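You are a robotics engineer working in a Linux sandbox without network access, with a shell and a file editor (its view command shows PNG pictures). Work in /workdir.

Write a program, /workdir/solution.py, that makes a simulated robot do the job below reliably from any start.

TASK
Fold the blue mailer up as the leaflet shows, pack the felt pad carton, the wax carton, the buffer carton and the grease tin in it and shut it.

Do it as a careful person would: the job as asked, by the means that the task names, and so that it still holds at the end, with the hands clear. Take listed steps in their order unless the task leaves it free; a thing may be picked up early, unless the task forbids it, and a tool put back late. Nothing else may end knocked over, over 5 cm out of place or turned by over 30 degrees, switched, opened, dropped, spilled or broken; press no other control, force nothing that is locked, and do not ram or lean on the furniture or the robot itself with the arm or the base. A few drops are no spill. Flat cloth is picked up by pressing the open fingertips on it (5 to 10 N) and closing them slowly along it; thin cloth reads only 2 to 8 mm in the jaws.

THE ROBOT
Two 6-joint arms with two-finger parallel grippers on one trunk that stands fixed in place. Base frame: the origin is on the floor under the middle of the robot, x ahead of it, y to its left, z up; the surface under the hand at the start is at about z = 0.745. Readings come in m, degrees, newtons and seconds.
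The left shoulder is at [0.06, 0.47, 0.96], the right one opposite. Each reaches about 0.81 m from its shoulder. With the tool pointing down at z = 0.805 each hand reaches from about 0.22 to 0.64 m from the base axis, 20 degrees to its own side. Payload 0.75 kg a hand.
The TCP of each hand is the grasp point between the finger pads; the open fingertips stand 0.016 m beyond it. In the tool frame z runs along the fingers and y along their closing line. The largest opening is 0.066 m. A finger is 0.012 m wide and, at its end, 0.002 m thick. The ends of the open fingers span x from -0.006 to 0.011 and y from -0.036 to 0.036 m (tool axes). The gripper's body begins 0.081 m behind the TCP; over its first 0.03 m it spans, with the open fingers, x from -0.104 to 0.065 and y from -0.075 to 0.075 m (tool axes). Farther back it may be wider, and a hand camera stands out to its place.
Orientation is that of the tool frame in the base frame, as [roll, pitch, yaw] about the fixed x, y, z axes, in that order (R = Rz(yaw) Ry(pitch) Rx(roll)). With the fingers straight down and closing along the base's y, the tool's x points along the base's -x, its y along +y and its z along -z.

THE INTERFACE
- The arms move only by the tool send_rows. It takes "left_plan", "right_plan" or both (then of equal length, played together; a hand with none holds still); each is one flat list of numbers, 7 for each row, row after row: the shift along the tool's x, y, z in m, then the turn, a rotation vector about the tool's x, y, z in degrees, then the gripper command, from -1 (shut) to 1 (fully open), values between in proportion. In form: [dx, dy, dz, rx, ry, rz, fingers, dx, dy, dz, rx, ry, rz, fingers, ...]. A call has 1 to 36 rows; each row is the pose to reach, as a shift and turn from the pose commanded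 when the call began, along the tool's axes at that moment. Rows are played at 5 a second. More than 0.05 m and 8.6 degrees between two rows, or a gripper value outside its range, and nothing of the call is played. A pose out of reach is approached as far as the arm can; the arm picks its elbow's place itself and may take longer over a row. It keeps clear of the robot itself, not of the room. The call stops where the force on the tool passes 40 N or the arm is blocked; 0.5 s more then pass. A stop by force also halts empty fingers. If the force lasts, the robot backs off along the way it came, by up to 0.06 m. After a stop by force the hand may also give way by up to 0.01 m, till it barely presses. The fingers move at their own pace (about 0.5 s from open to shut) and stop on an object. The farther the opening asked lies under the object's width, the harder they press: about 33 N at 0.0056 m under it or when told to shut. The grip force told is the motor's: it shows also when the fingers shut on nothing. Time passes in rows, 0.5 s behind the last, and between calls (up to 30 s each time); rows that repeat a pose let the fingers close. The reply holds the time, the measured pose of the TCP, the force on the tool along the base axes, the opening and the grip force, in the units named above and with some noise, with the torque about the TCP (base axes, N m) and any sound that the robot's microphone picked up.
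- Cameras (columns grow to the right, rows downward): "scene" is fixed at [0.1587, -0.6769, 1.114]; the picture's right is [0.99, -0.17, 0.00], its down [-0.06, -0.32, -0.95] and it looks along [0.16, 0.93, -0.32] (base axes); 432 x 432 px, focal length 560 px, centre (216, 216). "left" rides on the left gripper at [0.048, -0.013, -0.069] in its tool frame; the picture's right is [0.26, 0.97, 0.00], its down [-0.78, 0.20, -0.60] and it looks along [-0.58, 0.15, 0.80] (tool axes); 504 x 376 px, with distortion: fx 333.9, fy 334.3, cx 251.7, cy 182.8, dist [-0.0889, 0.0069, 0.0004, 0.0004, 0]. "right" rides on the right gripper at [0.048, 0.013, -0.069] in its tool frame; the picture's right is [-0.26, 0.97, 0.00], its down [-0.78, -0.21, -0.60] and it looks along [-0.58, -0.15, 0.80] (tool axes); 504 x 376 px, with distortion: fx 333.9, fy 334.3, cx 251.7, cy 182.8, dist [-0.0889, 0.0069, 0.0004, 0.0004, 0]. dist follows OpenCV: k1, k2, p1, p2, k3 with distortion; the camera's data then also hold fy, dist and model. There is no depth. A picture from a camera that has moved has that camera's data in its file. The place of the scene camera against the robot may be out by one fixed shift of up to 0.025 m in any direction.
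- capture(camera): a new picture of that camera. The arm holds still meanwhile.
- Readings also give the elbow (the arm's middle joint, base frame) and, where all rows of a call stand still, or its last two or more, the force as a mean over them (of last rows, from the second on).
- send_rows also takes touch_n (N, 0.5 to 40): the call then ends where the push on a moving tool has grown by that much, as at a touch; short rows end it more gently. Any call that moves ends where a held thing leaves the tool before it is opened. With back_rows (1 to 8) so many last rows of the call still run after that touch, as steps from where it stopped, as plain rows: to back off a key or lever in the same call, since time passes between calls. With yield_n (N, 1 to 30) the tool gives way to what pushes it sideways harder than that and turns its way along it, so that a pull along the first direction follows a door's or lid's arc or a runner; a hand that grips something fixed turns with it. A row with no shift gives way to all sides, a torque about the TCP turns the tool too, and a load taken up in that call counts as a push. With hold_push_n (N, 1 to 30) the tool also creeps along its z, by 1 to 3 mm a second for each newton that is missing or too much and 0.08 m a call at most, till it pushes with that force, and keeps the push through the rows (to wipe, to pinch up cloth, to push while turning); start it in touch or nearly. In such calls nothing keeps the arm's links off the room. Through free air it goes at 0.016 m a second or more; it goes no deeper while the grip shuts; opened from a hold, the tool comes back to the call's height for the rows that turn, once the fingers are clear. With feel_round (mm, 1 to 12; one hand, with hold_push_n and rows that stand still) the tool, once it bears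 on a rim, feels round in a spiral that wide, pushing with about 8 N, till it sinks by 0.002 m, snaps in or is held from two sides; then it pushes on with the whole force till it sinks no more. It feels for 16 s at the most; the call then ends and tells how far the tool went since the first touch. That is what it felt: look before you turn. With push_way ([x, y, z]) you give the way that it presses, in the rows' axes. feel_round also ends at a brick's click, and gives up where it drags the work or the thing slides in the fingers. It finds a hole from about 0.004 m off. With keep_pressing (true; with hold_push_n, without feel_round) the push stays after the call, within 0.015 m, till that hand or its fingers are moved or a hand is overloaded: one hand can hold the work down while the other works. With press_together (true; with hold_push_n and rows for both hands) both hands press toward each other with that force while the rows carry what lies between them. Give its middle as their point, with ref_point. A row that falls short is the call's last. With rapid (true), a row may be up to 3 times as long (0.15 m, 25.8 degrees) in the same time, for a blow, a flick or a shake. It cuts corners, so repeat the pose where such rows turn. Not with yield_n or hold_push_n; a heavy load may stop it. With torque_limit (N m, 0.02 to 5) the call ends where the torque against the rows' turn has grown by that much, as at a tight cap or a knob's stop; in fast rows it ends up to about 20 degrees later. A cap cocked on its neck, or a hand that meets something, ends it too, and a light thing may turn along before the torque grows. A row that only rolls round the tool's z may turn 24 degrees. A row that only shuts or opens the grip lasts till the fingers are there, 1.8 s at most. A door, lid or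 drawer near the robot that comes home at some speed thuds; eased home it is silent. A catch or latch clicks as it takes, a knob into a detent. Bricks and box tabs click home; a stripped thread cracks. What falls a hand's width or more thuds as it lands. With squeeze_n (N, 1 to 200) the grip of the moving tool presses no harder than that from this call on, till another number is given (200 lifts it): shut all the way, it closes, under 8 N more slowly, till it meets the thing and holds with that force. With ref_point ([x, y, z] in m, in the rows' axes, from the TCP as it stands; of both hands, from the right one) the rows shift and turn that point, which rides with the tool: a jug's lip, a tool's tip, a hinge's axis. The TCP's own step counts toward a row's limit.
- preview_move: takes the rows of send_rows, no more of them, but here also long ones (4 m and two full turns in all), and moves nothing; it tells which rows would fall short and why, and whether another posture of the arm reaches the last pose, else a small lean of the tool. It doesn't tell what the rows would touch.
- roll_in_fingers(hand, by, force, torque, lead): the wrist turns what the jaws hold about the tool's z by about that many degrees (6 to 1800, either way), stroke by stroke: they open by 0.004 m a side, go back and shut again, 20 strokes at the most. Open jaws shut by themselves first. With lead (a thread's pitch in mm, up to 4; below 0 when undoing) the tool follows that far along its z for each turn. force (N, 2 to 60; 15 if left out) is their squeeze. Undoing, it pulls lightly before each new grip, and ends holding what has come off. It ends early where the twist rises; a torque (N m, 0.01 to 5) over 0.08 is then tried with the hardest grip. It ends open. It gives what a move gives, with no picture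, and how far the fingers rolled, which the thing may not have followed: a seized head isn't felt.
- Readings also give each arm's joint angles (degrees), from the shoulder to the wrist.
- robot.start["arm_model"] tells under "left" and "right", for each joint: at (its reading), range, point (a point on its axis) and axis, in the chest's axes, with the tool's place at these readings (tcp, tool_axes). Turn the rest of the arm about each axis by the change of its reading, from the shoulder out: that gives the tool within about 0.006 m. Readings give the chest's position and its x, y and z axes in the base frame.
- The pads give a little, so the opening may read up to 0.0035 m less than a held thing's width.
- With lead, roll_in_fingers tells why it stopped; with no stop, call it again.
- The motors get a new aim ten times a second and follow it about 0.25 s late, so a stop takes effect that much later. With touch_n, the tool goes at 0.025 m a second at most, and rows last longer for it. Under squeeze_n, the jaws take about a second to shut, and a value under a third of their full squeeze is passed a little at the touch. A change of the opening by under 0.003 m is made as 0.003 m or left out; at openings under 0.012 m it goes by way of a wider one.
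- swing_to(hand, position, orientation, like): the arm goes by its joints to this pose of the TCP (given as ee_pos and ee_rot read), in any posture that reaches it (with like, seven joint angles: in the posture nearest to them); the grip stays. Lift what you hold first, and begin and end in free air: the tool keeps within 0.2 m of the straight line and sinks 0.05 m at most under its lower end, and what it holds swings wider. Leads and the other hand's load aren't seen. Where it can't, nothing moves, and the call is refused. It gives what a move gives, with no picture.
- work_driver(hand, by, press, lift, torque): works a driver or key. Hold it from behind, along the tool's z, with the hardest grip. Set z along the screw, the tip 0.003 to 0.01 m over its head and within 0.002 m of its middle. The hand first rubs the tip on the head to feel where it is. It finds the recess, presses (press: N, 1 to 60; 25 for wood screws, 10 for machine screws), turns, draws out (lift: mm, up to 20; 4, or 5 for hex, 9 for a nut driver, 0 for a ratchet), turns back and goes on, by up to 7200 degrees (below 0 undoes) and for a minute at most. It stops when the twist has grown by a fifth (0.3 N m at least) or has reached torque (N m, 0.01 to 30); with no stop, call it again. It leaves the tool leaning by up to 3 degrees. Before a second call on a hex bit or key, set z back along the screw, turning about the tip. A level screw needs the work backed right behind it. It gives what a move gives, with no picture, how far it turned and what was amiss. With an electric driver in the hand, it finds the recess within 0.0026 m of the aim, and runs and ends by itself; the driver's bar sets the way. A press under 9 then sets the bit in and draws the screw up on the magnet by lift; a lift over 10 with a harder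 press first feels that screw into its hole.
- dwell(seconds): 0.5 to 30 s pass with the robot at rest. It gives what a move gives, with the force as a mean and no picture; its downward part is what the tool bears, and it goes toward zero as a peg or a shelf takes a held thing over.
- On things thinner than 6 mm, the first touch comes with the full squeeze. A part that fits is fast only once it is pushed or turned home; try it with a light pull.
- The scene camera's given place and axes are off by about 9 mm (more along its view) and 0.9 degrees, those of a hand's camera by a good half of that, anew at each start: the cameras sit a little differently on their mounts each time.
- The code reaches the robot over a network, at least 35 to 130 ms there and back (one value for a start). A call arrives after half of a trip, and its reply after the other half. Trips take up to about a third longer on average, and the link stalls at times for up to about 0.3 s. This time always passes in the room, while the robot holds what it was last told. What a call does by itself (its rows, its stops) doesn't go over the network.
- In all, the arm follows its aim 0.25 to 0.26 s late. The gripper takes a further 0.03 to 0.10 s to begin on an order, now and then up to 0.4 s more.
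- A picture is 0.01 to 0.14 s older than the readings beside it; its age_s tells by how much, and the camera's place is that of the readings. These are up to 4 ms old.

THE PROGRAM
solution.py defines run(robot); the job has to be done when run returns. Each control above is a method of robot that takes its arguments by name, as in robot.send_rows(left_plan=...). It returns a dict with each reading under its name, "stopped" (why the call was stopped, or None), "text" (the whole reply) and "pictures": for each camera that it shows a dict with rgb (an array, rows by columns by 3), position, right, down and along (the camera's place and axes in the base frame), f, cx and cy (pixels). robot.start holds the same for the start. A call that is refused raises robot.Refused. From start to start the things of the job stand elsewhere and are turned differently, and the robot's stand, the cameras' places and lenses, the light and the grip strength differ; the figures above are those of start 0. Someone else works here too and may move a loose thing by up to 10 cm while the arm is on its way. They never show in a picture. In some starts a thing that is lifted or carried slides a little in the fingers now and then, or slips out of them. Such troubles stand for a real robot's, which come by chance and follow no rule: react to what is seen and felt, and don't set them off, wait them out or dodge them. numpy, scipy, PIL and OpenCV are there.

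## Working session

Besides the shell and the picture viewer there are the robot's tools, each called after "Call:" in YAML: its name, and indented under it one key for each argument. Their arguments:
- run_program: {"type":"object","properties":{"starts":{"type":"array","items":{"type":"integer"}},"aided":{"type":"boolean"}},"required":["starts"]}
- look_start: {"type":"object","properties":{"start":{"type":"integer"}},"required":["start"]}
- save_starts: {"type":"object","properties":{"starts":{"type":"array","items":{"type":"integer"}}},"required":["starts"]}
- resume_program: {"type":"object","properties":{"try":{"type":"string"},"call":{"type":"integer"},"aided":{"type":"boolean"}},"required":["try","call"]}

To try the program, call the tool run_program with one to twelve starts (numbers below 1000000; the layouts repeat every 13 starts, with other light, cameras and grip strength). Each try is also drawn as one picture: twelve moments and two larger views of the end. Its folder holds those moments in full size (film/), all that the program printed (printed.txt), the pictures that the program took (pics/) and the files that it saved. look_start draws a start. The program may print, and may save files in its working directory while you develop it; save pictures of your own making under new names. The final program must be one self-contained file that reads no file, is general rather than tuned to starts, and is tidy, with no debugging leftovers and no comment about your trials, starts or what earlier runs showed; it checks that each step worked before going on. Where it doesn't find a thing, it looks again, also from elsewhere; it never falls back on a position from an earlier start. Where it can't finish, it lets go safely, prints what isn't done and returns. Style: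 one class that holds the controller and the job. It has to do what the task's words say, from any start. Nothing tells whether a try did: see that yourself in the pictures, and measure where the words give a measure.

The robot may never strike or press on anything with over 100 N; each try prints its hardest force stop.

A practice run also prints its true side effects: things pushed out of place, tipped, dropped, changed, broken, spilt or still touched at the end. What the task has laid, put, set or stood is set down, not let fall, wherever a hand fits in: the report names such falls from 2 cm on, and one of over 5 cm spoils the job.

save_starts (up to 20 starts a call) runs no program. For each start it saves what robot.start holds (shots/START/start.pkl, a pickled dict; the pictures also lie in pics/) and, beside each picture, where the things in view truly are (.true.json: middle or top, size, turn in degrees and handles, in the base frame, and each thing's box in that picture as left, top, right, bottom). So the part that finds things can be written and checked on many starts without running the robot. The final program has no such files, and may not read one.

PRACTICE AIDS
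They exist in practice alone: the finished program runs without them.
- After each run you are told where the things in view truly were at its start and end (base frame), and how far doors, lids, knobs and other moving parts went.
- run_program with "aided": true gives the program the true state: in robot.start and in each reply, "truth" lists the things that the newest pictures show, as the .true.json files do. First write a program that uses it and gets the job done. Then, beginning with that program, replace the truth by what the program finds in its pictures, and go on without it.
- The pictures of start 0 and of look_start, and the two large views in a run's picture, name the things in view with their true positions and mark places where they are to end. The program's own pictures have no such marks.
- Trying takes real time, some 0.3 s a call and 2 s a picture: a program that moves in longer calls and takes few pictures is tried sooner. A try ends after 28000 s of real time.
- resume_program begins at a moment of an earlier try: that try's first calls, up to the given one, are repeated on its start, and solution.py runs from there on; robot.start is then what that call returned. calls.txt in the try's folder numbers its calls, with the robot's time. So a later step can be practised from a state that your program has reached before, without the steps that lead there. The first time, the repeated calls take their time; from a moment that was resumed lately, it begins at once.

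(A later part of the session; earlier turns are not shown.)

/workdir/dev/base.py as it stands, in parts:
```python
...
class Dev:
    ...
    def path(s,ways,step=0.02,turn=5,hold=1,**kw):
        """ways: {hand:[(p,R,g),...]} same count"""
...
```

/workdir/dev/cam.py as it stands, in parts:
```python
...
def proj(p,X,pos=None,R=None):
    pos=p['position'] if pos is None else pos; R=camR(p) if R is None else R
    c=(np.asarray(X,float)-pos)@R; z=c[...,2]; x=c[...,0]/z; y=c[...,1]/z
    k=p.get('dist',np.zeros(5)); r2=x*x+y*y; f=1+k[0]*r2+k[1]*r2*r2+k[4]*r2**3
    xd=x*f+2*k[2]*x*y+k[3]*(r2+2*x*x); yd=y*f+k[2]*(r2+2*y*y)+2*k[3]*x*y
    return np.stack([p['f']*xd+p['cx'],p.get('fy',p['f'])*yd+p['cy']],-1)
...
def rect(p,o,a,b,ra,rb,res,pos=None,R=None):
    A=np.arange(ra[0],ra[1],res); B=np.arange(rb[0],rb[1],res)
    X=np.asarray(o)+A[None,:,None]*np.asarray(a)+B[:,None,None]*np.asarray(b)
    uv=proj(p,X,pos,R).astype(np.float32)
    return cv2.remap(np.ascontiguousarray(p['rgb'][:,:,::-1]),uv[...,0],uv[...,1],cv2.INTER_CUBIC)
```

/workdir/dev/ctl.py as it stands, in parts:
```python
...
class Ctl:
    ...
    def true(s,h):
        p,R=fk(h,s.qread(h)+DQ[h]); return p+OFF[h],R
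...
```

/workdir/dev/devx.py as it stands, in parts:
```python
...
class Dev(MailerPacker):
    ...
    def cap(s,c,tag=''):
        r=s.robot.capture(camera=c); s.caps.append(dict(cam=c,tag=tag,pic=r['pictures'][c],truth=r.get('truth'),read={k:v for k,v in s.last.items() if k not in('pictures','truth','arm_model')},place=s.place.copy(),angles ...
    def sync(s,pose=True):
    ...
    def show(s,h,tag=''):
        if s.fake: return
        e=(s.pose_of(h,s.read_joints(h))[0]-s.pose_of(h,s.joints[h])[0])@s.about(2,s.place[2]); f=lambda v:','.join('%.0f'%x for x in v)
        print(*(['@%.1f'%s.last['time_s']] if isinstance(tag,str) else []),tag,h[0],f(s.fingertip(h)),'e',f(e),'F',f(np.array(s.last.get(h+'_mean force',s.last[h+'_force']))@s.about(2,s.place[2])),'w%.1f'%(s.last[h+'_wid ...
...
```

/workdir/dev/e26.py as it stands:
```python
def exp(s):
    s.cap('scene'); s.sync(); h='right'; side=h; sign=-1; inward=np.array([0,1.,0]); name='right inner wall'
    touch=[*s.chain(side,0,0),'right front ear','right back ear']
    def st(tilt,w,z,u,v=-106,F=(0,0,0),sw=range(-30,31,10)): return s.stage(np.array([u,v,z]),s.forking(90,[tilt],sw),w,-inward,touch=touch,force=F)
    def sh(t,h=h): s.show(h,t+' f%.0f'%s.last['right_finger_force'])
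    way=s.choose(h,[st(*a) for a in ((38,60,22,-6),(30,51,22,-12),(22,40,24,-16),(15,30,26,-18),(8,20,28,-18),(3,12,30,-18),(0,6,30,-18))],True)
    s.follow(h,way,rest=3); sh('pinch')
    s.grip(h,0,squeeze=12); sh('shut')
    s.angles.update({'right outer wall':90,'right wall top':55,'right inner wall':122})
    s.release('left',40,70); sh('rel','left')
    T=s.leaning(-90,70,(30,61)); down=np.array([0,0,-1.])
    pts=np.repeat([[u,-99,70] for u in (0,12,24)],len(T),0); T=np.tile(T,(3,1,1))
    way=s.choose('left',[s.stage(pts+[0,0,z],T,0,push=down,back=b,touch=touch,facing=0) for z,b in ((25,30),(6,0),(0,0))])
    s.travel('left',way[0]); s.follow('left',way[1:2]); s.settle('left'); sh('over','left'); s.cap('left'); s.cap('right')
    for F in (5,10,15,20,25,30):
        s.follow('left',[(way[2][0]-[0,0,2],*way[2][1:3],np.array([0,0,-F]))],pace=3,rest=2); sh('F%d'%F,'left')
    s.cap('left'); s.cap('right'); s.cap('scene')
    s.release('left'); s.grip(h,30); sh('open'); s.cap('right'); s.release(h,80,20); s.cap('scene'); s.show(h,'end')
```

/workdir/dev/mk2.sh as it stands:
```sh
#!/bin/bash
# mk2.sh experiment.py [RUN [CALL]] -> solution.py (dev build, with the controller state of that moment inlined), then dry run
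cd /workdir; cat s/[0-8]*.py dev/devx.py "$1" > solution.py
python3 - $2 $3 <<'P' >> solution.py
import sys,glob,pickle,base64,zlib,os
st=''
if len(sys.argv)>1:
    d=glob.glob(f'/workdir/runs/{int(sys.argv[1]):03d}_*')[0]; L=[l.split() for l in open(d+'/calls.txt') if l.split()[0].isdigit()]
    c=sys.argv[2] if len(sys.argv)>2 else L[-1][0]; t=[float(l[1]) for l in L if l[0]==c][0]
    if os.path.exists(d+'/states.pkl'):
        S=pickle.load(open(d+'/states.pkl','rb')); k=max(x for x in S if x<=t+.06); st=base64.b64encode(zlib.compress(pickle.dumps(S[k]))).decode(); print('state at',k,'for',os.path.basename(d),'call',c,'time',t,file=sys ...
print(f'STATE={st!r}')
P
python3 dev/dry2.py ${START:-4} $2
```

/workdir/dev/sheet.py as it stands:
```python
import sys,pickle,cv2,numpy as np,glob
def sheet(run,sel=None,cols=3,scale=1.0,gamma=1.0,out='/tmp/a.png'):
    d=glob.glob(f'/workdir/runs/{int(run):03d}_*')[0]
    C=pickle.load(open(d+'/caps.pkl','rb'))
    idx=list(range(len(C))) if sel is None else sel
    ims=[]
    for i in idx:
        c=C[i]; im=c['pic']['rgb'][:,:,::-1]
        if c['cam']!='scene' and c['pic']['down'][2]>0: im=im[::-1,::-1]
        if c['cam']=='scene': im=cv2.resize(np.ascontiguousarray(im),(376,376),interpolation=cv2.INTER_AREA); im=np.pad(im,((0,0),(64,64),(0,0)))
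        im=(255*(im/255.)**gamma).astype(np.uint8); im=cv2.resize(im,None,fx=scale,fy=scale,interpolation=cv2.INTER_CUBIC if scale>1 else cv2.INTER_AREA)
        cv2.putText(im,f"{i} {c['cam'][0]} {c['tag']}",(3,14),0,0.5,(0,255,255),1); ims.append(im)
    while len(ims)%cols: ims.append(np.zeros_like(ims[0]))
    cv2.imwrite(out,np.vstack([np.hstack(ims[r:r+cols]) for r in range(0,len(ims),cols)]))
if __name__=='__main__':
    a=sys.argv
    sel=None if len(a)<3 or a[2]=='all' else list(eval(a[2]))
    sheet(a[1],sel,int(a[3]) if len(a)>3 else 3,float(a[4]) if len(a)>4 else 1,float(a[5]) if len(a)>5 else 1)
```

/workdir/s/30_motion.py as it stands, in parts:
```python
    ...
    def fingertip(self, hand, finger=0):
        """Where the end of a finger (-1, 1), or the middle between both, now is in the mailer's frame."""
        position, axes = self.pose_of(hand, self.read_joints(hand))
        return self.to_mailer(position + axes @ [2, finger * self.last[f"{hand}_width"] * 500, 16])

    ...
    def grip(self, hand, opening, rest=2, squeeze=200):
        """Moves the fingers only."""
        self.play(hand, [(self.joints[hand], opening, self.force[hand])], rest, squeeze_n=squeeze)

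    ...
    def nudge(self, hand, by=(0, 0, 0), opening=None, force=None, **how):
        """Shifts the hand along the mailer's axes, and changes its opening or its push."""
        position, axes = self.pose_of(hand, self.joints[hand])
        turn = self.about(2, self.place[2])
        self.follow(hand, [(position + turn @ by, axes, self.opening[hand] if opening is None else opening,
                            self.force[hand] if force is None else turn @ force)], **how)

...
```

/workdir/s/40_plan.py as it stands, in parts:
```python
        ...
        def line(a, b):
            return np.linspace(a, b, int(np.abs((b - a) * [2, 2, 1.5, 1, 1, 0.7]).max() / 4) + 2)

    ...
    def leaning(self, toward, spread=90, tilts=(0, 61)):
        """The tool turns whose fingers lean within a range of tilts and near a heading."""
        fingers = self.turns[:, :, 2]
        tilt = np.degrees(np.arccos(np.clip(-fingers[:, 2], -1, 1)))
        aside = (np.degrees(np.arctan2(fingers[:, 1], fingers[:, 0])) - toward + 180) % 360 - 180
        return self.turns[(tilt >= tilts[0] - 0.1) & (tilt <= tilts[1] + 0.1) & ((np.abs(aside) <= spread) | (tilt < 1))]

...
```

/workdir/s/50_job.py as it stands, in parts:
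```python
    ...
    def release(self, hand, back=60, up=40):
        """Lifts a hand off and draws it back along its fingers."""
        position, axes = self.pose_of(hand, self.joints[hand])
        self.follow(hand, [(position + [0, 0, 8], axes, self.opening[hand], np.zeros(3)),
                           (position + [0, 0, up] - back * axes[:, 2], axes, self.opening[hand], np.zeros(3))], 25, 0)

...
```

Call:
resume_program:
  try: "047_start4"
  call: 205
  aided: true

```text
start 4: the program ran to its end; ended at 394 s after 22 calls; force stops 0; side effects: spares box right side is still touched; spares box right inner is still touched; spares box front is still touched; picture: runs/051_start4/film.png
truly, at the start (base frame, m): blue mailer middle [0.386, 0.152, 0.746], turned -84.0 degrees; felt pad carton middle [0.424, -0.345, 0.763], turned -169.0 degrees; blue mailer inside top [0.389, 0.152, 0.748], turned -84.0 degrees; wax carton middle [0.411, -0.278, 0.763], turned -169.0 degrees; buffer carton middle [0.398, -0.213, 0.763], turned -169.0 degrees; grease tin middle [0.343, -0.153, 0.763], turned -169.0 degrees; blue mailer front wall middle [0.292, 0.143, 0.746], turned to 0.0 degrees (shut 90.0, open 0.0); blue mailer right front ear middle [0.306, 0.016, 0.746], turned to -0.0 degrees (shut 90.0, open 0.0); blue mailer right outer wall middle [0.399, 0.017, 0.746], turned to 0.0 degrees (shut 90.0, open 0.0); blue mailer right wall top middle [0.402, -0.019, 0.746], turned to 0.0 degrees (shut 90.0, open 0.0); blue mailer back wall middle [0.479, 0.161, 0.746], turned to -0.0 degrees (shut 90.0, open 0.0); spares board middle [0.405, -0.249, 0.749], turned -169.0 degrees; blue mailer right back ear middle [0.49, 0.034, 0.746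], turned to 0.0 degrees (shut 90.0, open 0.0); blue mailer left front ear middle [0.281, 0.27, 0.746], turned to -0.0 degrees (shut 90.0, open 0.0); blue mailer right inner wall middle [0.406, -0.054, 0.746], turned to 0.0 degrees (shut 90.0, open 0.0); blue mailer left outer wall middle [0.372, 0.287, 0.746], turned to 0.0 degrees (shut 90.0, open 0.0)
truly, at the end (base frame, m): blue mailer middle [0.345, 0.128, 0.81], turned -84.0 degrees; felt pad carton middle [0.424, -0.345, 0.763], turned -169.0 degrees; wax carton middle [0.411, -0.279, 0.763], turned -169.0 degrees; buffer carton middle [0.398, -0.214, 0.763], turned -169.0 degrees; grease tin middle [0.344, -0.153, 0.763], turned -169.0 degrees; blue mailer right inner wall middle [0.376, 0.057, 0.862], turned to 102.1 degrees (shut 90.0, open 0.0); blue mailer right wall top middle [0.389, 0.042, 0.886], turned to 44.2 degrees (shut 90.0, open 0.0); blue mailer right front ear middle [0.34, 0.038, 0.876], turned to 89.2 degrees (shut 90.0, open 0.0); blue mailer right outer wall middle [0.372, 0.033, 0.856], turned to 88.1 degrees (shut 90.0, open 0.0); blue mailer right back ear middle [0.406, 0.038, 0.838], turned to 89.2 degrees (shut 90.0, open 0.0); blue mailer lid middle [0.475, 0.155, 0.875], turned to -1.2 degrees (shut 90.0, open 0.0); blue mailer back wall middle [0.418, 0.135, 0.804], turned to 82.1 degrees (shut 90.0, open 0.0); blue mailer front wall middle [0.304, 0.135, 0.869], turned to 82.1 degrees (shut 90.0, open 0.0); blue mailer right lid wing middle [0.487, 0.041, 0.897], turned to 1.0 degrees (shut 90.0, open 0.0); blue mailer tuck flap middle [0.529, 0.173, 0.942], turned to -0.0 degrees (shut 90.0, open 0.0); spares board middle [0.405, -0.249, 0.749], turned -169.0 degrees
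truly, parts that move: blue mailer front wall turns from 90 (shut) to 0 (open) degrees: 0 at the start, 0 to 82.3 on the way, 82.1 at the end; blue mailer right front ear turns from 90 (shut) to 0 (open) degrees: -0 at the start, -0 to 92.4 on the way, 89.2 at the end; blue mailer right outer wall turns from 90 (shut) to 0 (open) degrees: 0 at the start, 0 to 90.7 on the way, 88.1 at the end; blue mailer right wall top turns from 90 (shut) to 0 (open) degrees: 0 at the start, 0 to 60 on the way, 44.2 at the end; blue mailer back wall turns from 90 (shut) to 0 (open) degrees: -0 at the start, -0 to 82.3 on the way, 82.1 at the end; blue mailer right back ear turns from 90 (shut) to 0 (open) degrees: 0 at the start, 0 to 92.4 on the way, 89.2 at the end; blue mailer left front ear turns from 90 (shut) to 0 (open) degrees: -0 at the start, -0 to 80.4 on the way, 80.4 at the end; blue mailer right inner wall turns from 90 (shut) to 0 (open) degrees: 0 at the start, 0 to 123.9 on the way, 102.1 at the end
@372.1 pinch f22 r -17,-97,34 e 1,5,4 F -6,-7,-0 w16.6  M393,154,6 riw=124 rwt=40 row=90 rfe=90 rbe=90 lfe=80 fw=80 lbe=77 bw=80
@373.3 shut f11 r -17,-97,34 e 1,5,4 F -1,-1,1 w16.1  rwt=42
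@375.5 rel f10 l -15,53,112 e -2,1,-3 F -1,1,-5 w33.0  M392,154,7 riw=123 rwt=46 rw=1
@381.8 over f9 l 12,-99,78 e 0,0,-1 F -6,5,3 w0.0  M391,155,7 riw=121 rwt=57 bw=82 fw=82
@383.5 F5 f11 l 14,-97,69 e 2,2,-2 F -4,4,9 w0.0  M392,156,7 rwt=59 lid=-2
@384.6 F10 f11 l 13,-93,56 e 1,5,-15 F -3,2,8 w0.0  M393,156,7 riw=120
@385.8 F15 f11 l 12,-88,45 e -0,10,-25 F 0,-0,3 w0.0  M393,156,7
@386.9 F20 f10 l 10,-83,34 e -2,15,-35 F 1,-0,3 w0.0 
@388.2 F25 f10 l 9,-78,26 e -3,20,-43 F 1,-0,2 w0.0 
@389.4 F30 f11 l 6,-73,15 e -6,24,-53 F 1,-1,3 w0.0 
@392.7 open f0 r -18,-99,32 e -0,3,2 F -3,-4,2 w30.6  M392,149,7 riw=106 rwt=48 row=89
@394.3 end r -46,-103,119 e -1,-1,-7 F 8,11,-2 w30.2  M346,128,6 t32 riw=102 rwt=44 lid=-1
```

```bash
cd /workdir; python3 - <<'E'
p='dev/e26.py'; t=open(p).read()
t=t.replace("pts=np.repeat([[u,-99,70] for u in (0,12,24)],len(T),0)","pts=np.repeat([[u,-115,67] for u in (12,20,28)],len(T),0)")
t=t.replace("s.leaning(-90,70,(30,61))","s.leaning(-90,50,(48,61))")
t=t.replace("s.grip(h,0,squeeze=12)","s.grip(h,0,squeeze=8)")
t=t.replace("(5,10,15,20,25,30)","(6,12,18,24,30)")
t=t.replace("s.release(h,80,20); s.cap('scene'); s.show(h,'end')","s.cap('scene'); s.show(h,'end')")
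open(p,'w').write(t)
E
dev/mk2.sh dev/e26.py 47 205
```

```text
exp r cost 43 gap 14 15 19 17 16 16 16 | 59/42/114 46/29/130 21/21/158 -0/20/180
exp l cost 89 gap 2 -6 -6 | -79/51/79 -90/60/90 -90/60/90 right:b[-28   7 -89] -5 lid:b[ 62 -26 -72] -3
dry ok: robot 24 s, cpu 0.8 s, max rotvec step 7.7state at 368.4 for 047_start4 call 205 time 368.4
```

Call:
resume_program:
  try: "047_start4"
  call: 205
  aided: true

```text
start 4: the program ran to its end; ended at 396 s after 24 calls; force stops 0; side effects: spares box right inner is still touched; picture: runs/052_start4/film.png
truly, at the start (base frame, m): blue mailer middle [0.386, 0.152, 0.746], turned -84.0 degrees; felt pad carton middle [0.424, -0.345, 0.763], turned -169.0 degrees; blue mailer inside top [0.389, 0.152, 0.748], turned -84.0 degrees; wax carton middle [0.411, -0.278, 0.763], turned -169.0 degrees; buffer carton middle [0.398, -0.213, 0.763], turned -169.0 degrees; grease tin middle [0.343, -0.153, 0.763], turned -169.0 degrees; blue mailer front wall middle [0.292, 0.143, 0.746], turned to 0.0 degrees (shut 90.0, open 0.0); blue mailer right front ear middle [0.306, 0.016, 0.746], turned to -0.0 degrees (shut 90.0, open 0.0); blue mailer right outer wall middle [0.399, 0.017, 0.746], turned to 0.0 degrees (shut 90.0, open 0.0); blue mailer right wall top middle [0.402, -0.019, 0.746], turned to 0.0 degrees (shut 90.0, open 0.0); blue mailer back wall middle [0.479, 0.161, 0.746], turned to -0.0 degrees (shut 90.0, open 0.0); spares board middle [0.405, -0.249, 0.749], turned -169.0 degrees; blue mailer right back ear middle [0.49, 0.034, 0.746], turned to 0.0 degrees (shut 90.0, open 0.0); blue mailer left front ear middle [0.281, 0.27, 0.746], turned to -0.0 degrees (shut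 90.0, open 0.0); blue mailer right inner wall middle [0.406, -0.054, 0.746], turned to 0.0 degrees (shut 90.0, open 0.0); blue mailer left outer wall middle [0.372, 0.287, 0.746], turned to 0.0 degrees (shut 90.0, open 0.0)
truly, at the end (base frame, m): blue mailer middle [0.398, 0.148, 0.746], turned -84.0 degrees; felt pad carton middle [0.424, -0.345, 0.763], turned -169.0 degrees; blue mailer inside top [0.402, 0.148, 0.748], turned -84.0 degrees; wax carton middle [0.411, -0.279, 0.763], turned -169.0 degrees; buffer carton middle [0.398, -0.214, 0.763], turned -169.0 degrees; grease tin middle [0.344, -0.153, 0.763], turned -169.0 degrees; blue mailer right inner wall middle [0.406, 0.064, 0.788], turned to 101.7 degrees (shut 90.0, open 0.0); blue mailer right wall top middle [0.408, 0.046, 0.814], turned to 50.9 degrees (shut 90.0, open 0.0); blue mailer right outer wall middle [0.408, 0.044, 0.779], turned to 88.4 degrees (shut 90.0, open 0.0); blue mailer right front ear middle [0.37, 0.044, 0.781], turned to 89.3 degrees (shut 90.0, open 0.0); blue mailer right back ear middle [0.446, 0.052, 0.781], turned to 89.3 degrees (shut 90.0, open 0.0); blue mailer lid middle [0.476, 0.156, 0.87], turned to -1.4 degrees (shut 90.0, open 0.0); blue mailer right lid wing middle [0.487, 0.04, 0.871], turned to 1.0 degrees (shut 90.0, open 0.0); blue mailer tuck flap middle [0.489, 0.157, 0.958], turned to -0.0 degrees (shut 90.0, open 0.0); blue mailer front wall middle [0.332, 0.141, 0.779], turned to 82.8 degrees (shut 90.0, open 0.0); blue mailer back wall middle [0.463, 0.154, 0.779], turned to 82.8 degrees (shut 90.0, open 0.0)
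truly, parts that move: blue mailer front wall turns from 90 (shut) to 0 (open) degrees: 0 at the start, 0 to 82.9 on the way, 82.8 at the end; blue mailer right front ear turns from 90 (shut) to 0 (open) degrees: -0 at the start, -0 to 92.4 on the way, 89.3 at the end; blue mailer right outer wall turns from 90 (shut) to 0 (open) degrees: 0 at the start, 0 to 90.7 on the way, 88.4 at the end; blue mailer right wall top turns from 90 (shut) to 0 (open) degrees: 0 at the start, 0 to 66.7 on the way, 50.9 at the end; blue mailer back wall turns from 90 (shut) to 0 (open) degrees: -0 at the start, -0 to 82.8 on the way, 82.8 at the end; blue mailer right back ear turns from 90 (shut) to 0 (open) degrees: 0 at the start, 0 to 92.4 on the way, 89.3 at the end; blue mailer left front ear turns from 90 (shut) to 0 (open) degrees: -0 at the start, -0 to 80.4 on the way, 80.4 at the end; blue mailer right inner wall turns from 90 (shut) to 0 (open) degrees: 0 at the start, 0 to 124 on the way, 101.7 at the end
@372.1 pinch f20 r -18,-96,34 e -0,6,4 F -6,-7,0 w17.3  M393,154,7 riw=124 rwt=39 row=90 rfe=90 rbe=90 lfe=80 fw=80 lbe=77 bw=80
@373.3 shut f9 r -18,-96,34 e -0,6,4 F -1,-2,1 w17.2  rwt=41
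@375.0 rel f8 l -16,53,112 e -3,1,-3 F -0,0,-6 w33.0  riw=123 rwt=42 rw=1
@384.4 over f5 l 19,-115,74 e -1,0,-0 F -5,2,-2 w0.0  M395,154,6 t1 rwt=51 fw=82 bw=82 lid=-5
@386.0 F6 f6 l 22,-116,71 e 2,-1,4 F -9,7,15 w0.0  M396,153,6 t1 riw=121 rwt=53
@387.7 F12 f6 l 22,-117,70 e 2,-2,3 F -8,7,20 w0.0  M398,153,6 rwt=55 lid=-7
@389.4 F18 f7 l 22,-116,69 e 2,-2,3 F -8,7,25 w0.0  riw=120 rwt=58
@391.0 F24 f8 l 23,-117,69 e 2,-2,2 F -4,4,30 w0.0  M399,153,6 riw=117 rwt=63
@392.2 F30 f8 l 23,-117,68 e 3,-2,1 F -8,6,36 w0.0  M399,152,6 riw=114 rwt=66 fw=83 bw=83
@395.5 open f0 r -17,-100,34 e 1,2,4 F -7,-10,2 w29.9  M398,148,6 riw=102 rwt=51 row=88 lid=-1
@395.5 end r -17,-100,34 e 1,2,4 F -7,-10,2 w29.9
```

```bash
cd /workdir; python3 dev/sheet.py 52 "(1,2,3,4,5,6)" 3 1 0.7; python3 - <<'E'
import json,glob
T=json.load(open(glob.glob('/workdir/shots/4/pics/*scene.true.json')[0]))
T=T if isinstance(T,list) else T.get('things',T)
for t in T:
    if 'mailer' in t['name']: print({k:v for k,v in t.items() if k not in('box',)})
E
```

```text
{'name': 'blue mailer', 'centre': [0.386, 0.152, 0.746], 'size': [0.206, 0.123, 0.003], 'yaw': -84.0, 'tilt': 0, 'foot_top_z': [0.745, 0.748]}
{'name': 'blue mailer inside', 'top': [0.389, 0.152, 0.748], 'size': [0.162, 0.096], 'yaw': -84.0}
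{'name': 'blue mailer front wall', 'centre': [0.292, 0.143, 0.746], 'moves': 'turns', 'axis': [-0.1, 1.0, 0.0], 'pivot': [0.324, 0.146, 0.746], 'now': 0.0, 'shut_open': [90.0, 0.0]}
{'name': 'blue mailer right front ear', 'centre': [0.306, 0.016, 0.746], 'handles': [[0.312, -0.005, 0.746]], 'moves': 'turns', 'axis': [-1.0, -0.1, 0.0], 'pivot': [0.301, 0.043, 0.746], 'now': -0.0, 'shut_open': [90.0, 0.0]}
{'name': 'blue mailer right outer wall', 'centre': [0.399, 0.017, 0.746], 'moves': 'turns', 'axis': [-1.0, -0.1, 0.0], 'pivot': [0.395, 0.049, 0.746], 'now': 0.0, 'shut_open': [90.0, 0.0]}
{'name': 'blue mailer right wall top', 'centre': [0.402, -0.019, 0.746], 'moves': 'turns', 'axis': [-1.0, -0.1, 0.0], 'pivot': [0.402, -0.016, 0.746], 'now': 0.0, 'shut_open': [90.0, 0.0]}
{'name': 'blue mailer back wall', 'centre': [0.479, 0.161, 0.746], 'moves': 'turns', 'axis': [0.1, -1.0, 0.0], 'pivot': [0.447, 0.158, 0.746], 'now': -0.0, 'shut_open': [90.0, 0.0]}
{'name': 'blue mailer right back ear', 'centre': [0.49, 0.034, 0.746], 'handles': [[0.488, 0.012, 0.746]], 'moves': 'turns', 'axis': [-1.0, -0.1, 0.0], 'pivot': [0.489, 0.062, 0.746], 'now': 0.0, 'shut_open': [90.0, 0.0]}
{'name': 'blue mailer left front ear', 'centre': [0.281, 0.27, 0.746], 'handles': [[0.283, 0.292, 0.746]], 'moves': 'turns', 'axis': [1.0, 0.1, 0.0], 'pivot': [0.282, 0.242, 0.746], 'now': -0.0, 'shut_open': [90.0, 0.0]}
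{'name': 'blue mailer right inner wall', 'centre': [0.406, -0.054, 0.746], 'handles': [[0.408, -0.078, 0.746]], 'moves': 'turns', 'axis': [-1.0, -0.1, 0.0], 'pivot': [0.402, -0.022, 0.746], 'now': 0.0, 'shut_open': [90.0, 0.0]}
{'name': 'blue mailer left outer wall', 'centre': [0.372, 0.287, 0.746], 'moves': 'turns', 'axis': [1.0, 0.1, 0.0], 'pivot': [0.376, 0.255, 0.746], 'now': 0.0, 'shut_open': [90.0, 0.0]}
```

View /tmp/a.png

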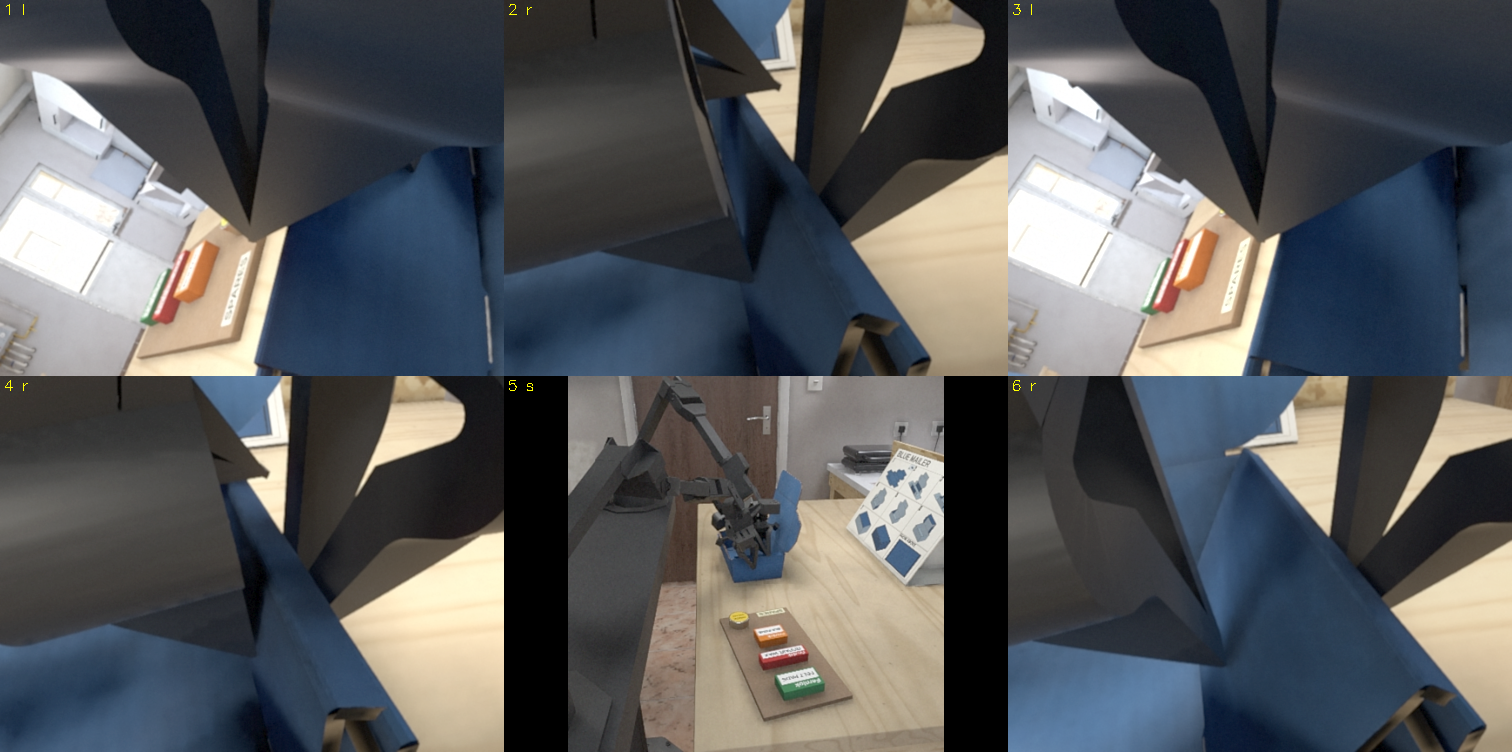

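```bash
cd /workdir; python3 - <<'E'
import pickle,cv2,numpy as np
C=pickle.load(open('runs/052_start4/caps.pkl','rb'))
def crop(i,x0,y0,x1,y1,k):
    p=C[i]['pic']; im=p['rgb'][:,:,::-1]
    if p['down'][2]>0: im=im[::-1,::-1]
    im=(255*(im[y0:y1,x0:x1]/255.)**.55).astype(np.uint8); return cv2.resize(im,None,fx=k,fy=k,interpolation=cv2.INTER_CUBIC)
a=crop(1,424,256,504,376,5); b=crop(3,410,256,490,376,5); c=crop(4,284,276,444,376,4); c=np.pad(c,((0,200),(0,0),(0,0)))
cv2.imwrite('/tmp/a.png',np.hstack([a,b,c]))
for i in (1,3,4):
    for t in C[i]['truth']:
        if 'right' in t['name'] and 'wall' in t['name']: print(i,t['name'][12:],t['centre'],t['pivot'],t['now'],t.get('handles'))
E
```

```text
1 right inner wall [0.405, 0.061, 0.785] [0.406, 0.057, 0.817] 121.7 [[0.404, 0.064, 0.761]]
1 right wall top [0.406, 0.055, 0.815] [0.407, 0.052, 0.813] 51.1 None
1 right outer wall [0.406, 0.052, 0.78] [0.405, 0.051, 0.748] 90.4 None
3 right inner wall [0.409, 0.056, 0.782] [0.409, 0.056, 0.814] 113.5 [[0.409, 0.056, 0.758]]
3 right outer wall [0.409, 0.05, 0.779] [0.409, 0.05, 0.746] 90.1 None
3 right wall top [0.409, 0.053, 0.813] [0.409, 0.049, 0.811] 66.4 None
4 right inner wall [0.409, 0.056, 0.782] [0.409, 0.056, 0.814] 113.4 [[0.409, 0.056, 0.758]]
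4 right outer wall [0.409, 0.05, 0.779] [0.409, 0.05, 0.746] 90.1 None
4 right wall top [0.409, 0.053, 0.813] [0.41, 0.049, 0.811] 66.5 None
```

View /tmp/a.png

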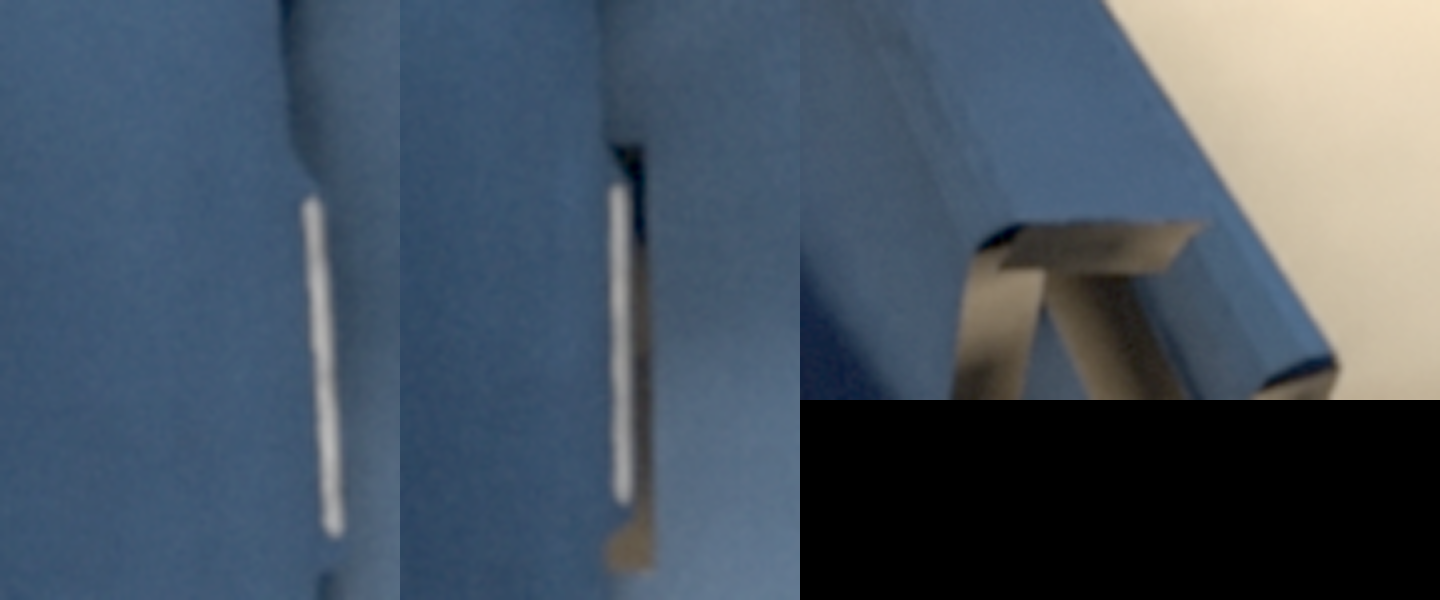

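```bash
cd /workdir; ls runs/052*/; tail -26 runs/052*/calls.txt | cut -c1-200; grep -il "click\|thud\|sound" runs/*/*.txt | head; python3 - <<'E'
import pickle
L=pickle.load(open('/workdir/runs/052_start4/caps.pkl','rb'))
print(L[3]['read']['text'][:900]); print(L[3]['read'].keys())
E
```

```text
calls.txt
caps.pkl
film
film.png
log.pkl
pics
printed.txt
solution.py
states.pkl
204 367.1 s send_rows
205 368.4 s send_rows
206 368.5 s capture
207 372.1 s send_rows
208 373.3 s send_rows
209 375.0 s send_rows
210 378.3 s send_rows
211 380.0 s send_rows
212 381.0 s send_rows
213 381.9 s send_rows
214 383.4 s send_rows
215 384.4 s send_rows
216 384.4 s capture
217 384.4 s capture
218 386.0 s send_rows
219 387.7 s send_rows
220 389.4 s send_rows
221 391.0 s send_rows
222 392.2 s send_rows
223 392.2 s capture
224 392.3 s capture
225 392.3 s capture
226 394.1 s send_rows
227 395.5 s send_rows
228 395.5 s capture
229 395.6 s capture
time_s: 392.2
left_ee_pos: [0.4404, 0.0683, 0.8235]
left_ee_rot: [121.3, 0.4, 14.0]
left_force: [-6.7, 2.6, 36.4]
left_mean force: [-8.54, 4.7, 36.49]
left_moment: [-0.46, 0.34, -0.18]
left_width: 0.0
left_finger_force: 22.9
left_joint angles: [34.8, 37.0, 0.0, 104.8, 108.0, 36.4, 133.7]
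left_elbow: [0.247, 0.3399, 1.1641]
right_ee_pos: [0.3962, 0.0462, 0.796]
right_ee_rot: [174.5, 15.1, 179.5]
right_force: [5.1, 5.8, 1.2]
right_mean force: [4.82, 5.68, 1.94]
right_moment: [-0.16, 0.04, -0.11]
right_width: 0.0089
right_finger_force: 8.0
right_joint angles: [60.2, 57.4, 0.0, 48.8, -11.7, 62.0, 64.3]
right_elbow: [0.201, -0.223, 1.0709]
left joints allow a turn about the tool's z of: [310.0, -40.0]
chest position: [-0.0008, 0.0001, 0.9599]
chest axes: [[1.0, 0.0, 0.0008], [0.0, 1.0, 0.0], [-0.0008, 0.0, 1.0]]
dict_keys(['stopped', 'text', 'time_s', 'left_ee_pos', 'left_ee_rot', 'left_force', 'left_mean force', 'left_moment', 'left_width', 'left_finger_force', 'left_joint angles', 'left_elbow', 'right_ee_pos', 'right_ee_rot', 'right_force', 'right_mean force', 'right_moment', 'right_width', 'right_finger_force', 'right_joint angles', 'right_elbow', "left joints allow a turn about the tool's z of", 'chest position', 'chest axes'])
```

```bash
cd /workdir; cat dev/cam.py dev/outline2.py; for d in runs/0{01,02,03,04,05,06,07,08}_*; do python3 - $d <<'E'
import pickle,sys,os
d=sys.argv[1]
if os.path.exists(d+'/caps.pkl'):
    C=pickle.load(open(d+'/caps.pkl','rb')); print(d,len(C),[ (c['cam'][0],round(c['pic']['position'][2]-.745,2)) for c in C][:14])
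E
done
```

```text
import numpy as np,cv2
def camR(p): return np.column_stack([p['right'],p['down'],p['along']])
def Kof(p): return np.array([[p['f'],0,p['cx']],[0,p.get('fy',p['f']),p['cy']],[0,0,1.]])
def proj(p,X,pos=None,R=None):
    pos=p['position'] if pos is None else pos; R=camR(p) if R is None else R
    c=(np.asarray(X,float)-pos)@R; z=c[...,2]; x=c[...,0]/z; y=c[...,1]/z
    k=p.get('dist',np.zeros(5)); r2=x*x+y*y; f=1+k[0]*r2+k[1]*r2*r2+k[4]*r2**3
    xd=x*f+2*k[2]*x*y+k[3]*(r2+2*x*x); yd=y*f+k[2]*(r2+2*y*y)+2*k[3]*x*y
    return np.stack([p['f']*xd+p['cx'],p.get('fy',p['f'])*yd+p['cy']],-1)
def rays(p,uv,R=None):
    R=camR(p) if R is None else R
    n=cv2.undistortPoints(np.asarray(uv,float).reshape(-1,1,2),Kof(p),np.asarray(p.get('dist',np.zeros(5)),float)).reshape(-1,2)
    return np.c_[n,np.ones(len(n))]@R.T
def rect(p,o,a,b,ra,rb,res,pos=None,R=None):
    A=np.arange(ra[0],ra[1],res); B=np.arange(rb[0],rb[1],res)
    X=np.asarray(o)+A[None,:,None]*np.asarray(a)+B[:,None,None]*np.asarray(b)
    uv=proj(p,X,pos,R).astype(np.float32)
    return cv2.remap(np.ascontiguousarray(p['rgb'][:,:,::-1]),uv[...,0],uv[...,1],cv2.INTER_CUBIC)
import sys,pickle; sys.path.insert(0,'/workdir/dev')
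from outline import *
from scipy.ndimage import map_coordinates
HALF=[(-126.5,10),(-126.5,99),(-124.5,100),(-122.5,131),(-109,155.3),(-67,155.3),(-63,155.3),(-63,168),(-59,168),(-56.5,239.2),(56.5,239.2),(59,168),(63,168),(63,155.3),(67,155.3),(109,155.3),(122.5,131),(124.5,100),(128,93),(132,106),(141,119),(158,133),(179,146),(221,146),(239,92),(246,91),(247,86.5),(285,85),(295,82.5),(302,75),(304.6,65)]
TH=0.003
def samples(half,step=3.0):
    P=np.array(half,float); n=len(P); I=list(range(n))+list(range(n))[::-1]; S=[1]*n+[-1]*n
    out=[]
    for k in range(2*n):
        k2=(k+1)%(2*n); a=P[I[k]]*[1,S[k]]; b=P[I[k2]]*[1,S[k2]]; L=np.linalg.norm(b-a)
        if L<8.5 or k2==0: continue
        m=max(int((L-4)/step),1)
        for t in (2+(np.arange(m)+.5)/m*(L-4))/L: out.append((I[k],S[k],I[k2],S[k2],t))
    return np.array(out)
def pts_of(half,S):
    P=np.array(half,float)/1000; a=P[S[:,0].astype(int)]*np.c_[np.ones(len(S)),S[:,1]]; b=P[S[:,2].astype(int)]*np.c_[np.ones(len(S)),S[:,3]]
    d=b-a; d/=np.linalg.norm(d,axis=1)[:,None]
    return np.c_[a+S[:,4:5]*(b-a),np.zeros(len(S))],np.c_[-d[:,1],d[:,0],np.zeros(len(S))]
def measure(p,X,N,pos,R,rng):
    f=p['rgb'].astype(np.float32); F=f[...,2]-f[...,0]
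    uv=proj(p,X,pos,R); t=proj(p,X+np.cross(N,[0,0,1])*1e-3,pos,R)-uv; n=np.c_[-t[:,1],t[:,0]]; n/=np.linalg.norm(n,axis=1)[:,None]
    n*=np.sign(((proj(p,X+N*1e-3,pos,R)-uv)*n).sum(1))[:,None]
    s=np.arange(-rng-3,rng+3.01,.5); Q=uv[:,None]+s[None,:,None]*n[:,None]
    ok=(Q[...,0].min(1)>1)&(Q[...,1].min(1)>1)&(Q[...,0].max(1)<502)&(Q[...,1].max(1)<374)&(((X-pos)@R)[:,2]>0.03)
    g=map_coordinates(cv2.GaussianBlur(F,(0,0),.7),[Q[...,1],Q[...,0]],order=1); br=map_coordinates(f.max(2),[Q[...,1],Q[...,0]],order=1)
    hi=g[:,:3].mean(1); lo=g[:,-3:].mean(1); ok&=(hi>30)&(lo<hi-40)&(br[:,-3:].mean(1)>70)
    fr=np.clip((g-lo[:,None])/np.maximum(hi-lo,1)[:,None],-.2,1.2); off=s[0]-.25+fr.sum(1)*.5
    k=np.argmax(fr<.5,1); i=np.arange(len(k)); k=np.maximum(k,1); off=s[k-1]+.5*(fr[i,k-1]-.5)/np.maximum(fr[i,k-1]-fr[i,k],1e-3)
    return ok&(abs(off)<=rng),uv+off[:,None]*n,n
def lower(X,N,pos): return X-np.outer(((pos-X)*N).sum(1)>0,[0,0,1])*TH
def refine(p,pos,R,half):
    S=samples(half); X,N=pts_of(half,S)
    for rng in (8,5,3,3):
        Xl=lower(X,N,pos); ok,uv,n=measure(p,Xl,N,pos,R,rng)
        f=lambda x:((proj(p,Xl[ok],pos+x[:3],Rot.from_rotvec(x[3:]).as_matrix()@R)-uv[ok])*n[ok]).sum(1)
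        s=least_squares(f,np.zeros(6),loss='cauchy',f_scale=rng/5); pos=pos+s.x[:3]; R=Rot.from_rotvec(s.x[3:]).as_matrix()@R
    return pos,R,ok,uv,n,np.median(abs(s.fun))
if __name__=='__main__':
    C=pickle.load(open('/workdir/runs/004_start4/caps.pkl','rb')); m=np.array([.386,.152,.748]); M=Rz(6)
    st=[]
    for i,c in enumerate(C):
        p=c['pic']
        if i==5: p=dict(p); Rc=Rot.from_rotvec(np.radians([3,-1,-2])).as_matrix()@camR(p); p['right'],p['down'],p['along']=Rc.T
        pos,R,x,e,P=fit(p,edges(p),m,M,HALF); st.append([pos,R])
    half=np.array(HALF)
    for it in range(2):
        S=samples(half); obs=[]
        for i,c in enumerate(C):
            pos,R,ok,uv,n,e=refine(c['pic'],*st[i],half); st[i]=[pos,R]; obs.append((ok,uv,n))
            if it: print(i,ok.sum(),round(e,2),end='; ')
        if it==1: break
        def f(x):
            h=half+x[:half.size].reshape(-1,2)*1000; X,N=pts_of(h,S); o=[x[:half.size]*300,np.array([h[0,0]+126.5,h[1,0]+126.5,h[9,1]-239.2,h[10,1]-239.2,h[-1,0]-304.6,h[9,0]+h[10,0]])*3]
            for i,c in enumerate(C):
                y=x[half.size+6*i:][:6]; ok,uv,n=obs[i]; pos,R=st[i]
                o.append(((proj(c['pic'],lower(X,N,pos)[ok],pos+y[:3],Rot.from_rotvec(y[3:]).as_matrix()@R)-uv[ok])*n[ok]).sum(1))
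            return np.concatenate(o)
        s=least_squares(f,np.zeros(half.size+6*len(C)),loss='soft_l1',f_scale=.4,max_nfev=12,x_scale=0.001); half=half+s.x[:half.size].reshape(-1,2)*1000
    print(); print([tuple(float(v) for v in r) for r in half.round(1)])
    pickle.dump((half,st),open('/tmp/st.pkl','wb'))
    for i,c in enumerate(C):
        h=c['cam']; pos,R=st[i]; pos=m+M@pos; R=M@R; p=c['pic']; Rt=RPY(c['read'][h+'_ee_rot']); pt=np.array(c['read'][h+'_ee_pos'])
        dR=R@camR(p).T; tcp=pos+dR@(pt-p['position'])
        print(i,h[0],q6(c['read'],h).round(0),'dtcp',((tcp-pt)*1000).round(1),'base',Rot.from_matrix(dR).as_rotvec(degrees=True).round(1),'tool',(Rt.T@Rot.from_matrix(dR).as_rotvec(degrees=True)).round(1))
runs/003_start4 13 [('l', np.float64(0.32)), ('r', np.float64(0.32)), ('l', np.float64(0.32)), ('r', np.float64(0.32)), ('l', np.float64(0.32)), ('r', np.float64(0.32)), ('r', np.float64(0.24)), ('r', np.float64(0.24)), ('r', np.float64(0.24)), ('r', np.float64(0.24)), ('r', np.float64(0.24)), ('r', np.float64(0.24)), ('r', np.float64(0.24))]
runs/004_start4 17 [('l', np.float64(0.32)), ('l', np.float64(0.25)), ('l', np.float64(0.24)), ('l', np.float64(0.22)), ('l', np.float64(0.2)), ('l', np.float64(0.24)), ('l', np.float64(0.34)), ('l', np.float64(0.34)), ('l', np.float64(0.34)), ('l', np.float64(0.34)), ('l', np.float64(0.19)), ('l', np.float64(0.19)), ('l', np.float64(0.24)), ('l', np.float64(0.24))]
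runs/005_start4 6 [('l', np.float64(0.1)), ('s', np.float64(0.46)), ('l', np.float64(0.1)), ('l', np.float64(0.15)), ('s', np.float64(0.46)), ('r', np.float64(0.06))]
runs/006_start17 0 []
runs/006_start4 0 []
runs/007_start4 3 [('l', np.float64(0.1)), ('l', np.float64(0.17)), ('s', np.float64(0.46))]
runs/008_start4 0 []Traceback (most recent call last):
  File "<stdin>", line 4, in <module>
KeyError: 'cam'
```

```bash
cd /workdir; cat > /tmp/r.py <<'E'
import sys; sys.path.insert(0,'/workdir/dev')
from outline2 import *
C=pickle.load(open('/workdir/runs/004_start4/caps.pkl','rb')); half,st=pickle.load(open('/tmp/st.pkl','rb'))
out=[]
for i in (4,10,11,3):
    p=C[i]['pic']; pos,R=st[i]; print(i,(pos*1000).round())
    row=[]
    for (u0,v0) in ((10,86),(10,228)):
        im=rect(p,[0,0,0],[1,0,0],[0,1,0],(u0/1000,(u0+44)/1000),(v0/1000,(v0+22)/1000),1e-4,pos,R)[:220,:440].copy()
        im=(255*(im/255.)**.6).astype(np.uint8)
        for v in range(v0,v0+22,2): cv2.line(im,(0,(v-v0)*10),(10,(v-v0)*10),(0,0,255)); cv2.putText(im,str(v),(12,(v-v0)*10+4),0,.35,(0,0,255))
        row.append(im)
    out.append(np.hstack(row))
cv2.imwrite('/tmp/a.png',np.vstack([np.hstack(out[:2]),np.hstack(out[2:])]))
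E
[ -f /tmp/st.pkl ] || python3 dev/outline2.py >/dev/null; python3 /tmp/r.py
```

```text
4 [ 98. 114. 192.]
10 [-10. -96. 177.]
11 [ -7.  95. 174.]
3 [118. -10. 202.]
```

View /tmp/a.png

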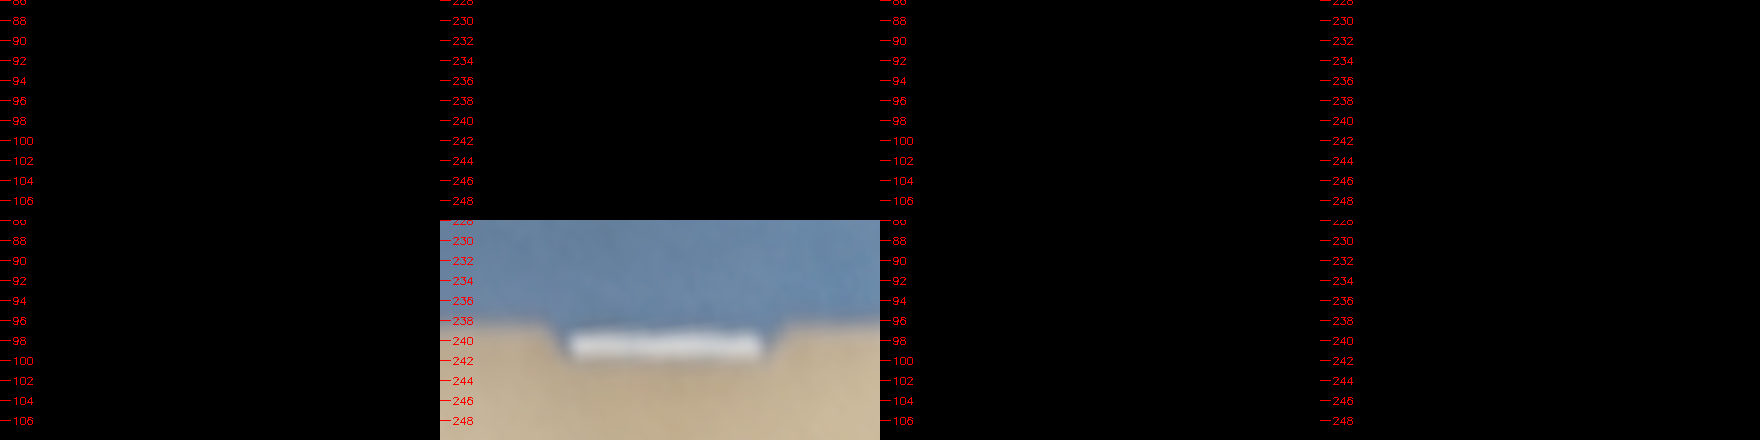

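```bash
cd /workdir; cat > /tmp/r.py <<'E'
import sys; sys.path.insert(0,'/workdir/dev')
from outline2 import *
C=pickle.load(open('/workdir/runs/004_start4/caps.pkl','rb')); half,st=pickle.load(open('/tmp/st.pkl','rb'))
L=[]
for i,c in enumerate(C):
    p=c['pic']; pos,R=st[i]
    for su in (1,-1):
        for sv in (1,-1):
            X=np.array([[su*.032,sv*.096,0]]); uv=proj(p,X,pos,R)[0]; d=X[0]-pos
            if 30<uv[0]<470 and 30<uv[1]<250 and (d@R)[2]>0: L.append((np.linalg.norm(d)*(1+2*abs(d[1]/d[2])),i,su,sv,(d*1000).round()))
L.sort(key=lambda x:x[0]); out=[]
for _,i,su,sv,d in L[:4]:
    p=C[i]['pic']; pos,R=st[i]; print(i,su,sv,d); u0,v0=10,86
    im=rect(p,[0,0,0],[su,0,0],[0,sv,0],(u0/1000,(u0+44)/1000),(v0/1000,(v0+22)/1000),1e-4,pos,R)[:220,:440].copy()
    im=(255*(im/255.)**.6).astype(np.uint8)
    for v in range(v0,v0+22,2): cv2.line(im,(0,(v-v0)*10),(10,(v-v0)*10),(0,0,255)); cv2.putText(im,str(v),(12,(v-v0)*10+4),0,.35,(0,0,255))
    out.append(im)
cv2.imwrite('/tmp/a.png',np.vstack([np.hstack(out[:2]),np.hstack(out[2:])]))
E
python3 /tmp/r.py
```

```text
1 1 1 [  53.  -16. -240.]
2 1 -1 [  52.   31. -228.]
5 -1 -1 [  14.  -85. -222.]
5 1 -1 [  78.  -85. -222.]
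```

View /tmp/a.png

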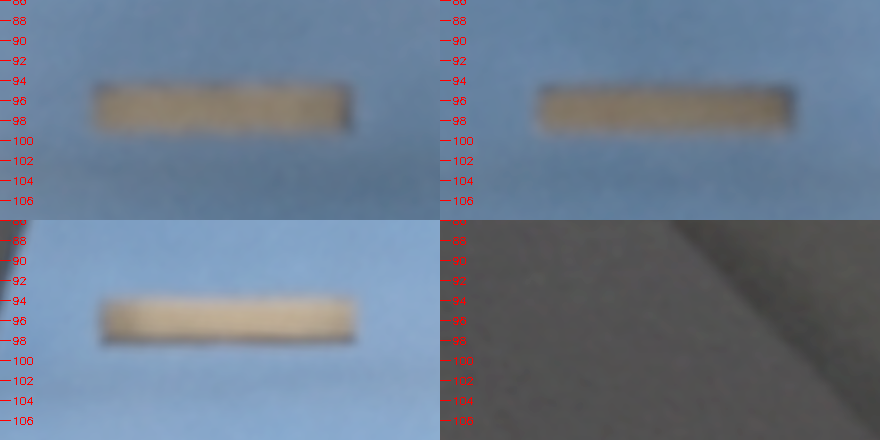

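```bash
cd /workdir; cat > dev/e27.py <<'E'
def exp(s):
    s.cap('right'); s.sync(); h='right'
    def sh(t,h=h): s.show(h,t+' f%.0f'%s.last['right_finger_force']); print('  L',np.round(s.fingertip('left'),1),s.last['left_force'],[t['now'] for k in ('right wall top','right inner wall','right outer wall') for t in s.last['truth'] if k in t['name']])
    s.grip(h,14); sh('w14'); s.grip(h,22); sh('w22'); s.cap('left'); s.grip(h,30); sh('w30'); s.cap('right')
    s.grip(h,0,squeeze=5); sh('sq5'); s.grip(h,0,squeeze=30); sh('sq30')
    s.nudge(h,force=(0,0,-20),rest=3); sh('down'); s.nudge(h,force=(0,0,0),rest=3); s.cap('left')
    s.grip(h,14); sh('w14'); s.cap('right')
E
dev/mk2.sh dev/e27.py 52 225
```

```text
state at 392.2 for 052_start4 call 225 time 392.3
Traceback (most recent call last):
  File "/workdir/dev/dry2.py", line 24, in <module>
    os.chdir('/tmp'); t=time.time(); f=Fake(int(sys.argv[1])); runpy.run_path('/workdir/solution.py')['run'](f)
                                                               ~~~~~~~~~~~~~~~~~~~~~~~~~~~~~~~~~~~~~~~~~~~~~^^^
  File "/workdir/solution.py", line 609, in run
    try: exp(s)
         ~~~^^^
  File "/workdir/solution.py", line 617, in exp
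    s.grip(h,14); sh('w14'); s.grip(h,22); sh('w22'); s.cap('left'); s.grip(h,30); sh('w30'); s.cap('right')
                  ~~^^^^^^^
  File "/workdir/solution.py", line 616, in sh
    def sh(t,h=h): s.show(h,t+' f%.0f'%s.last['right_finger_force']); print('  L',np.round(s.fingertip('left'),1),s.last['left_force'],[t['now'] for k in ('right wall top','right inner wall','right outer wall') for t in s.last['truth'] if k in t['name']])
                                                                                                                                                                                                                            ~~~~~~^^^^^^^^^
TypeError: 'NoneType' object is not iterable
```

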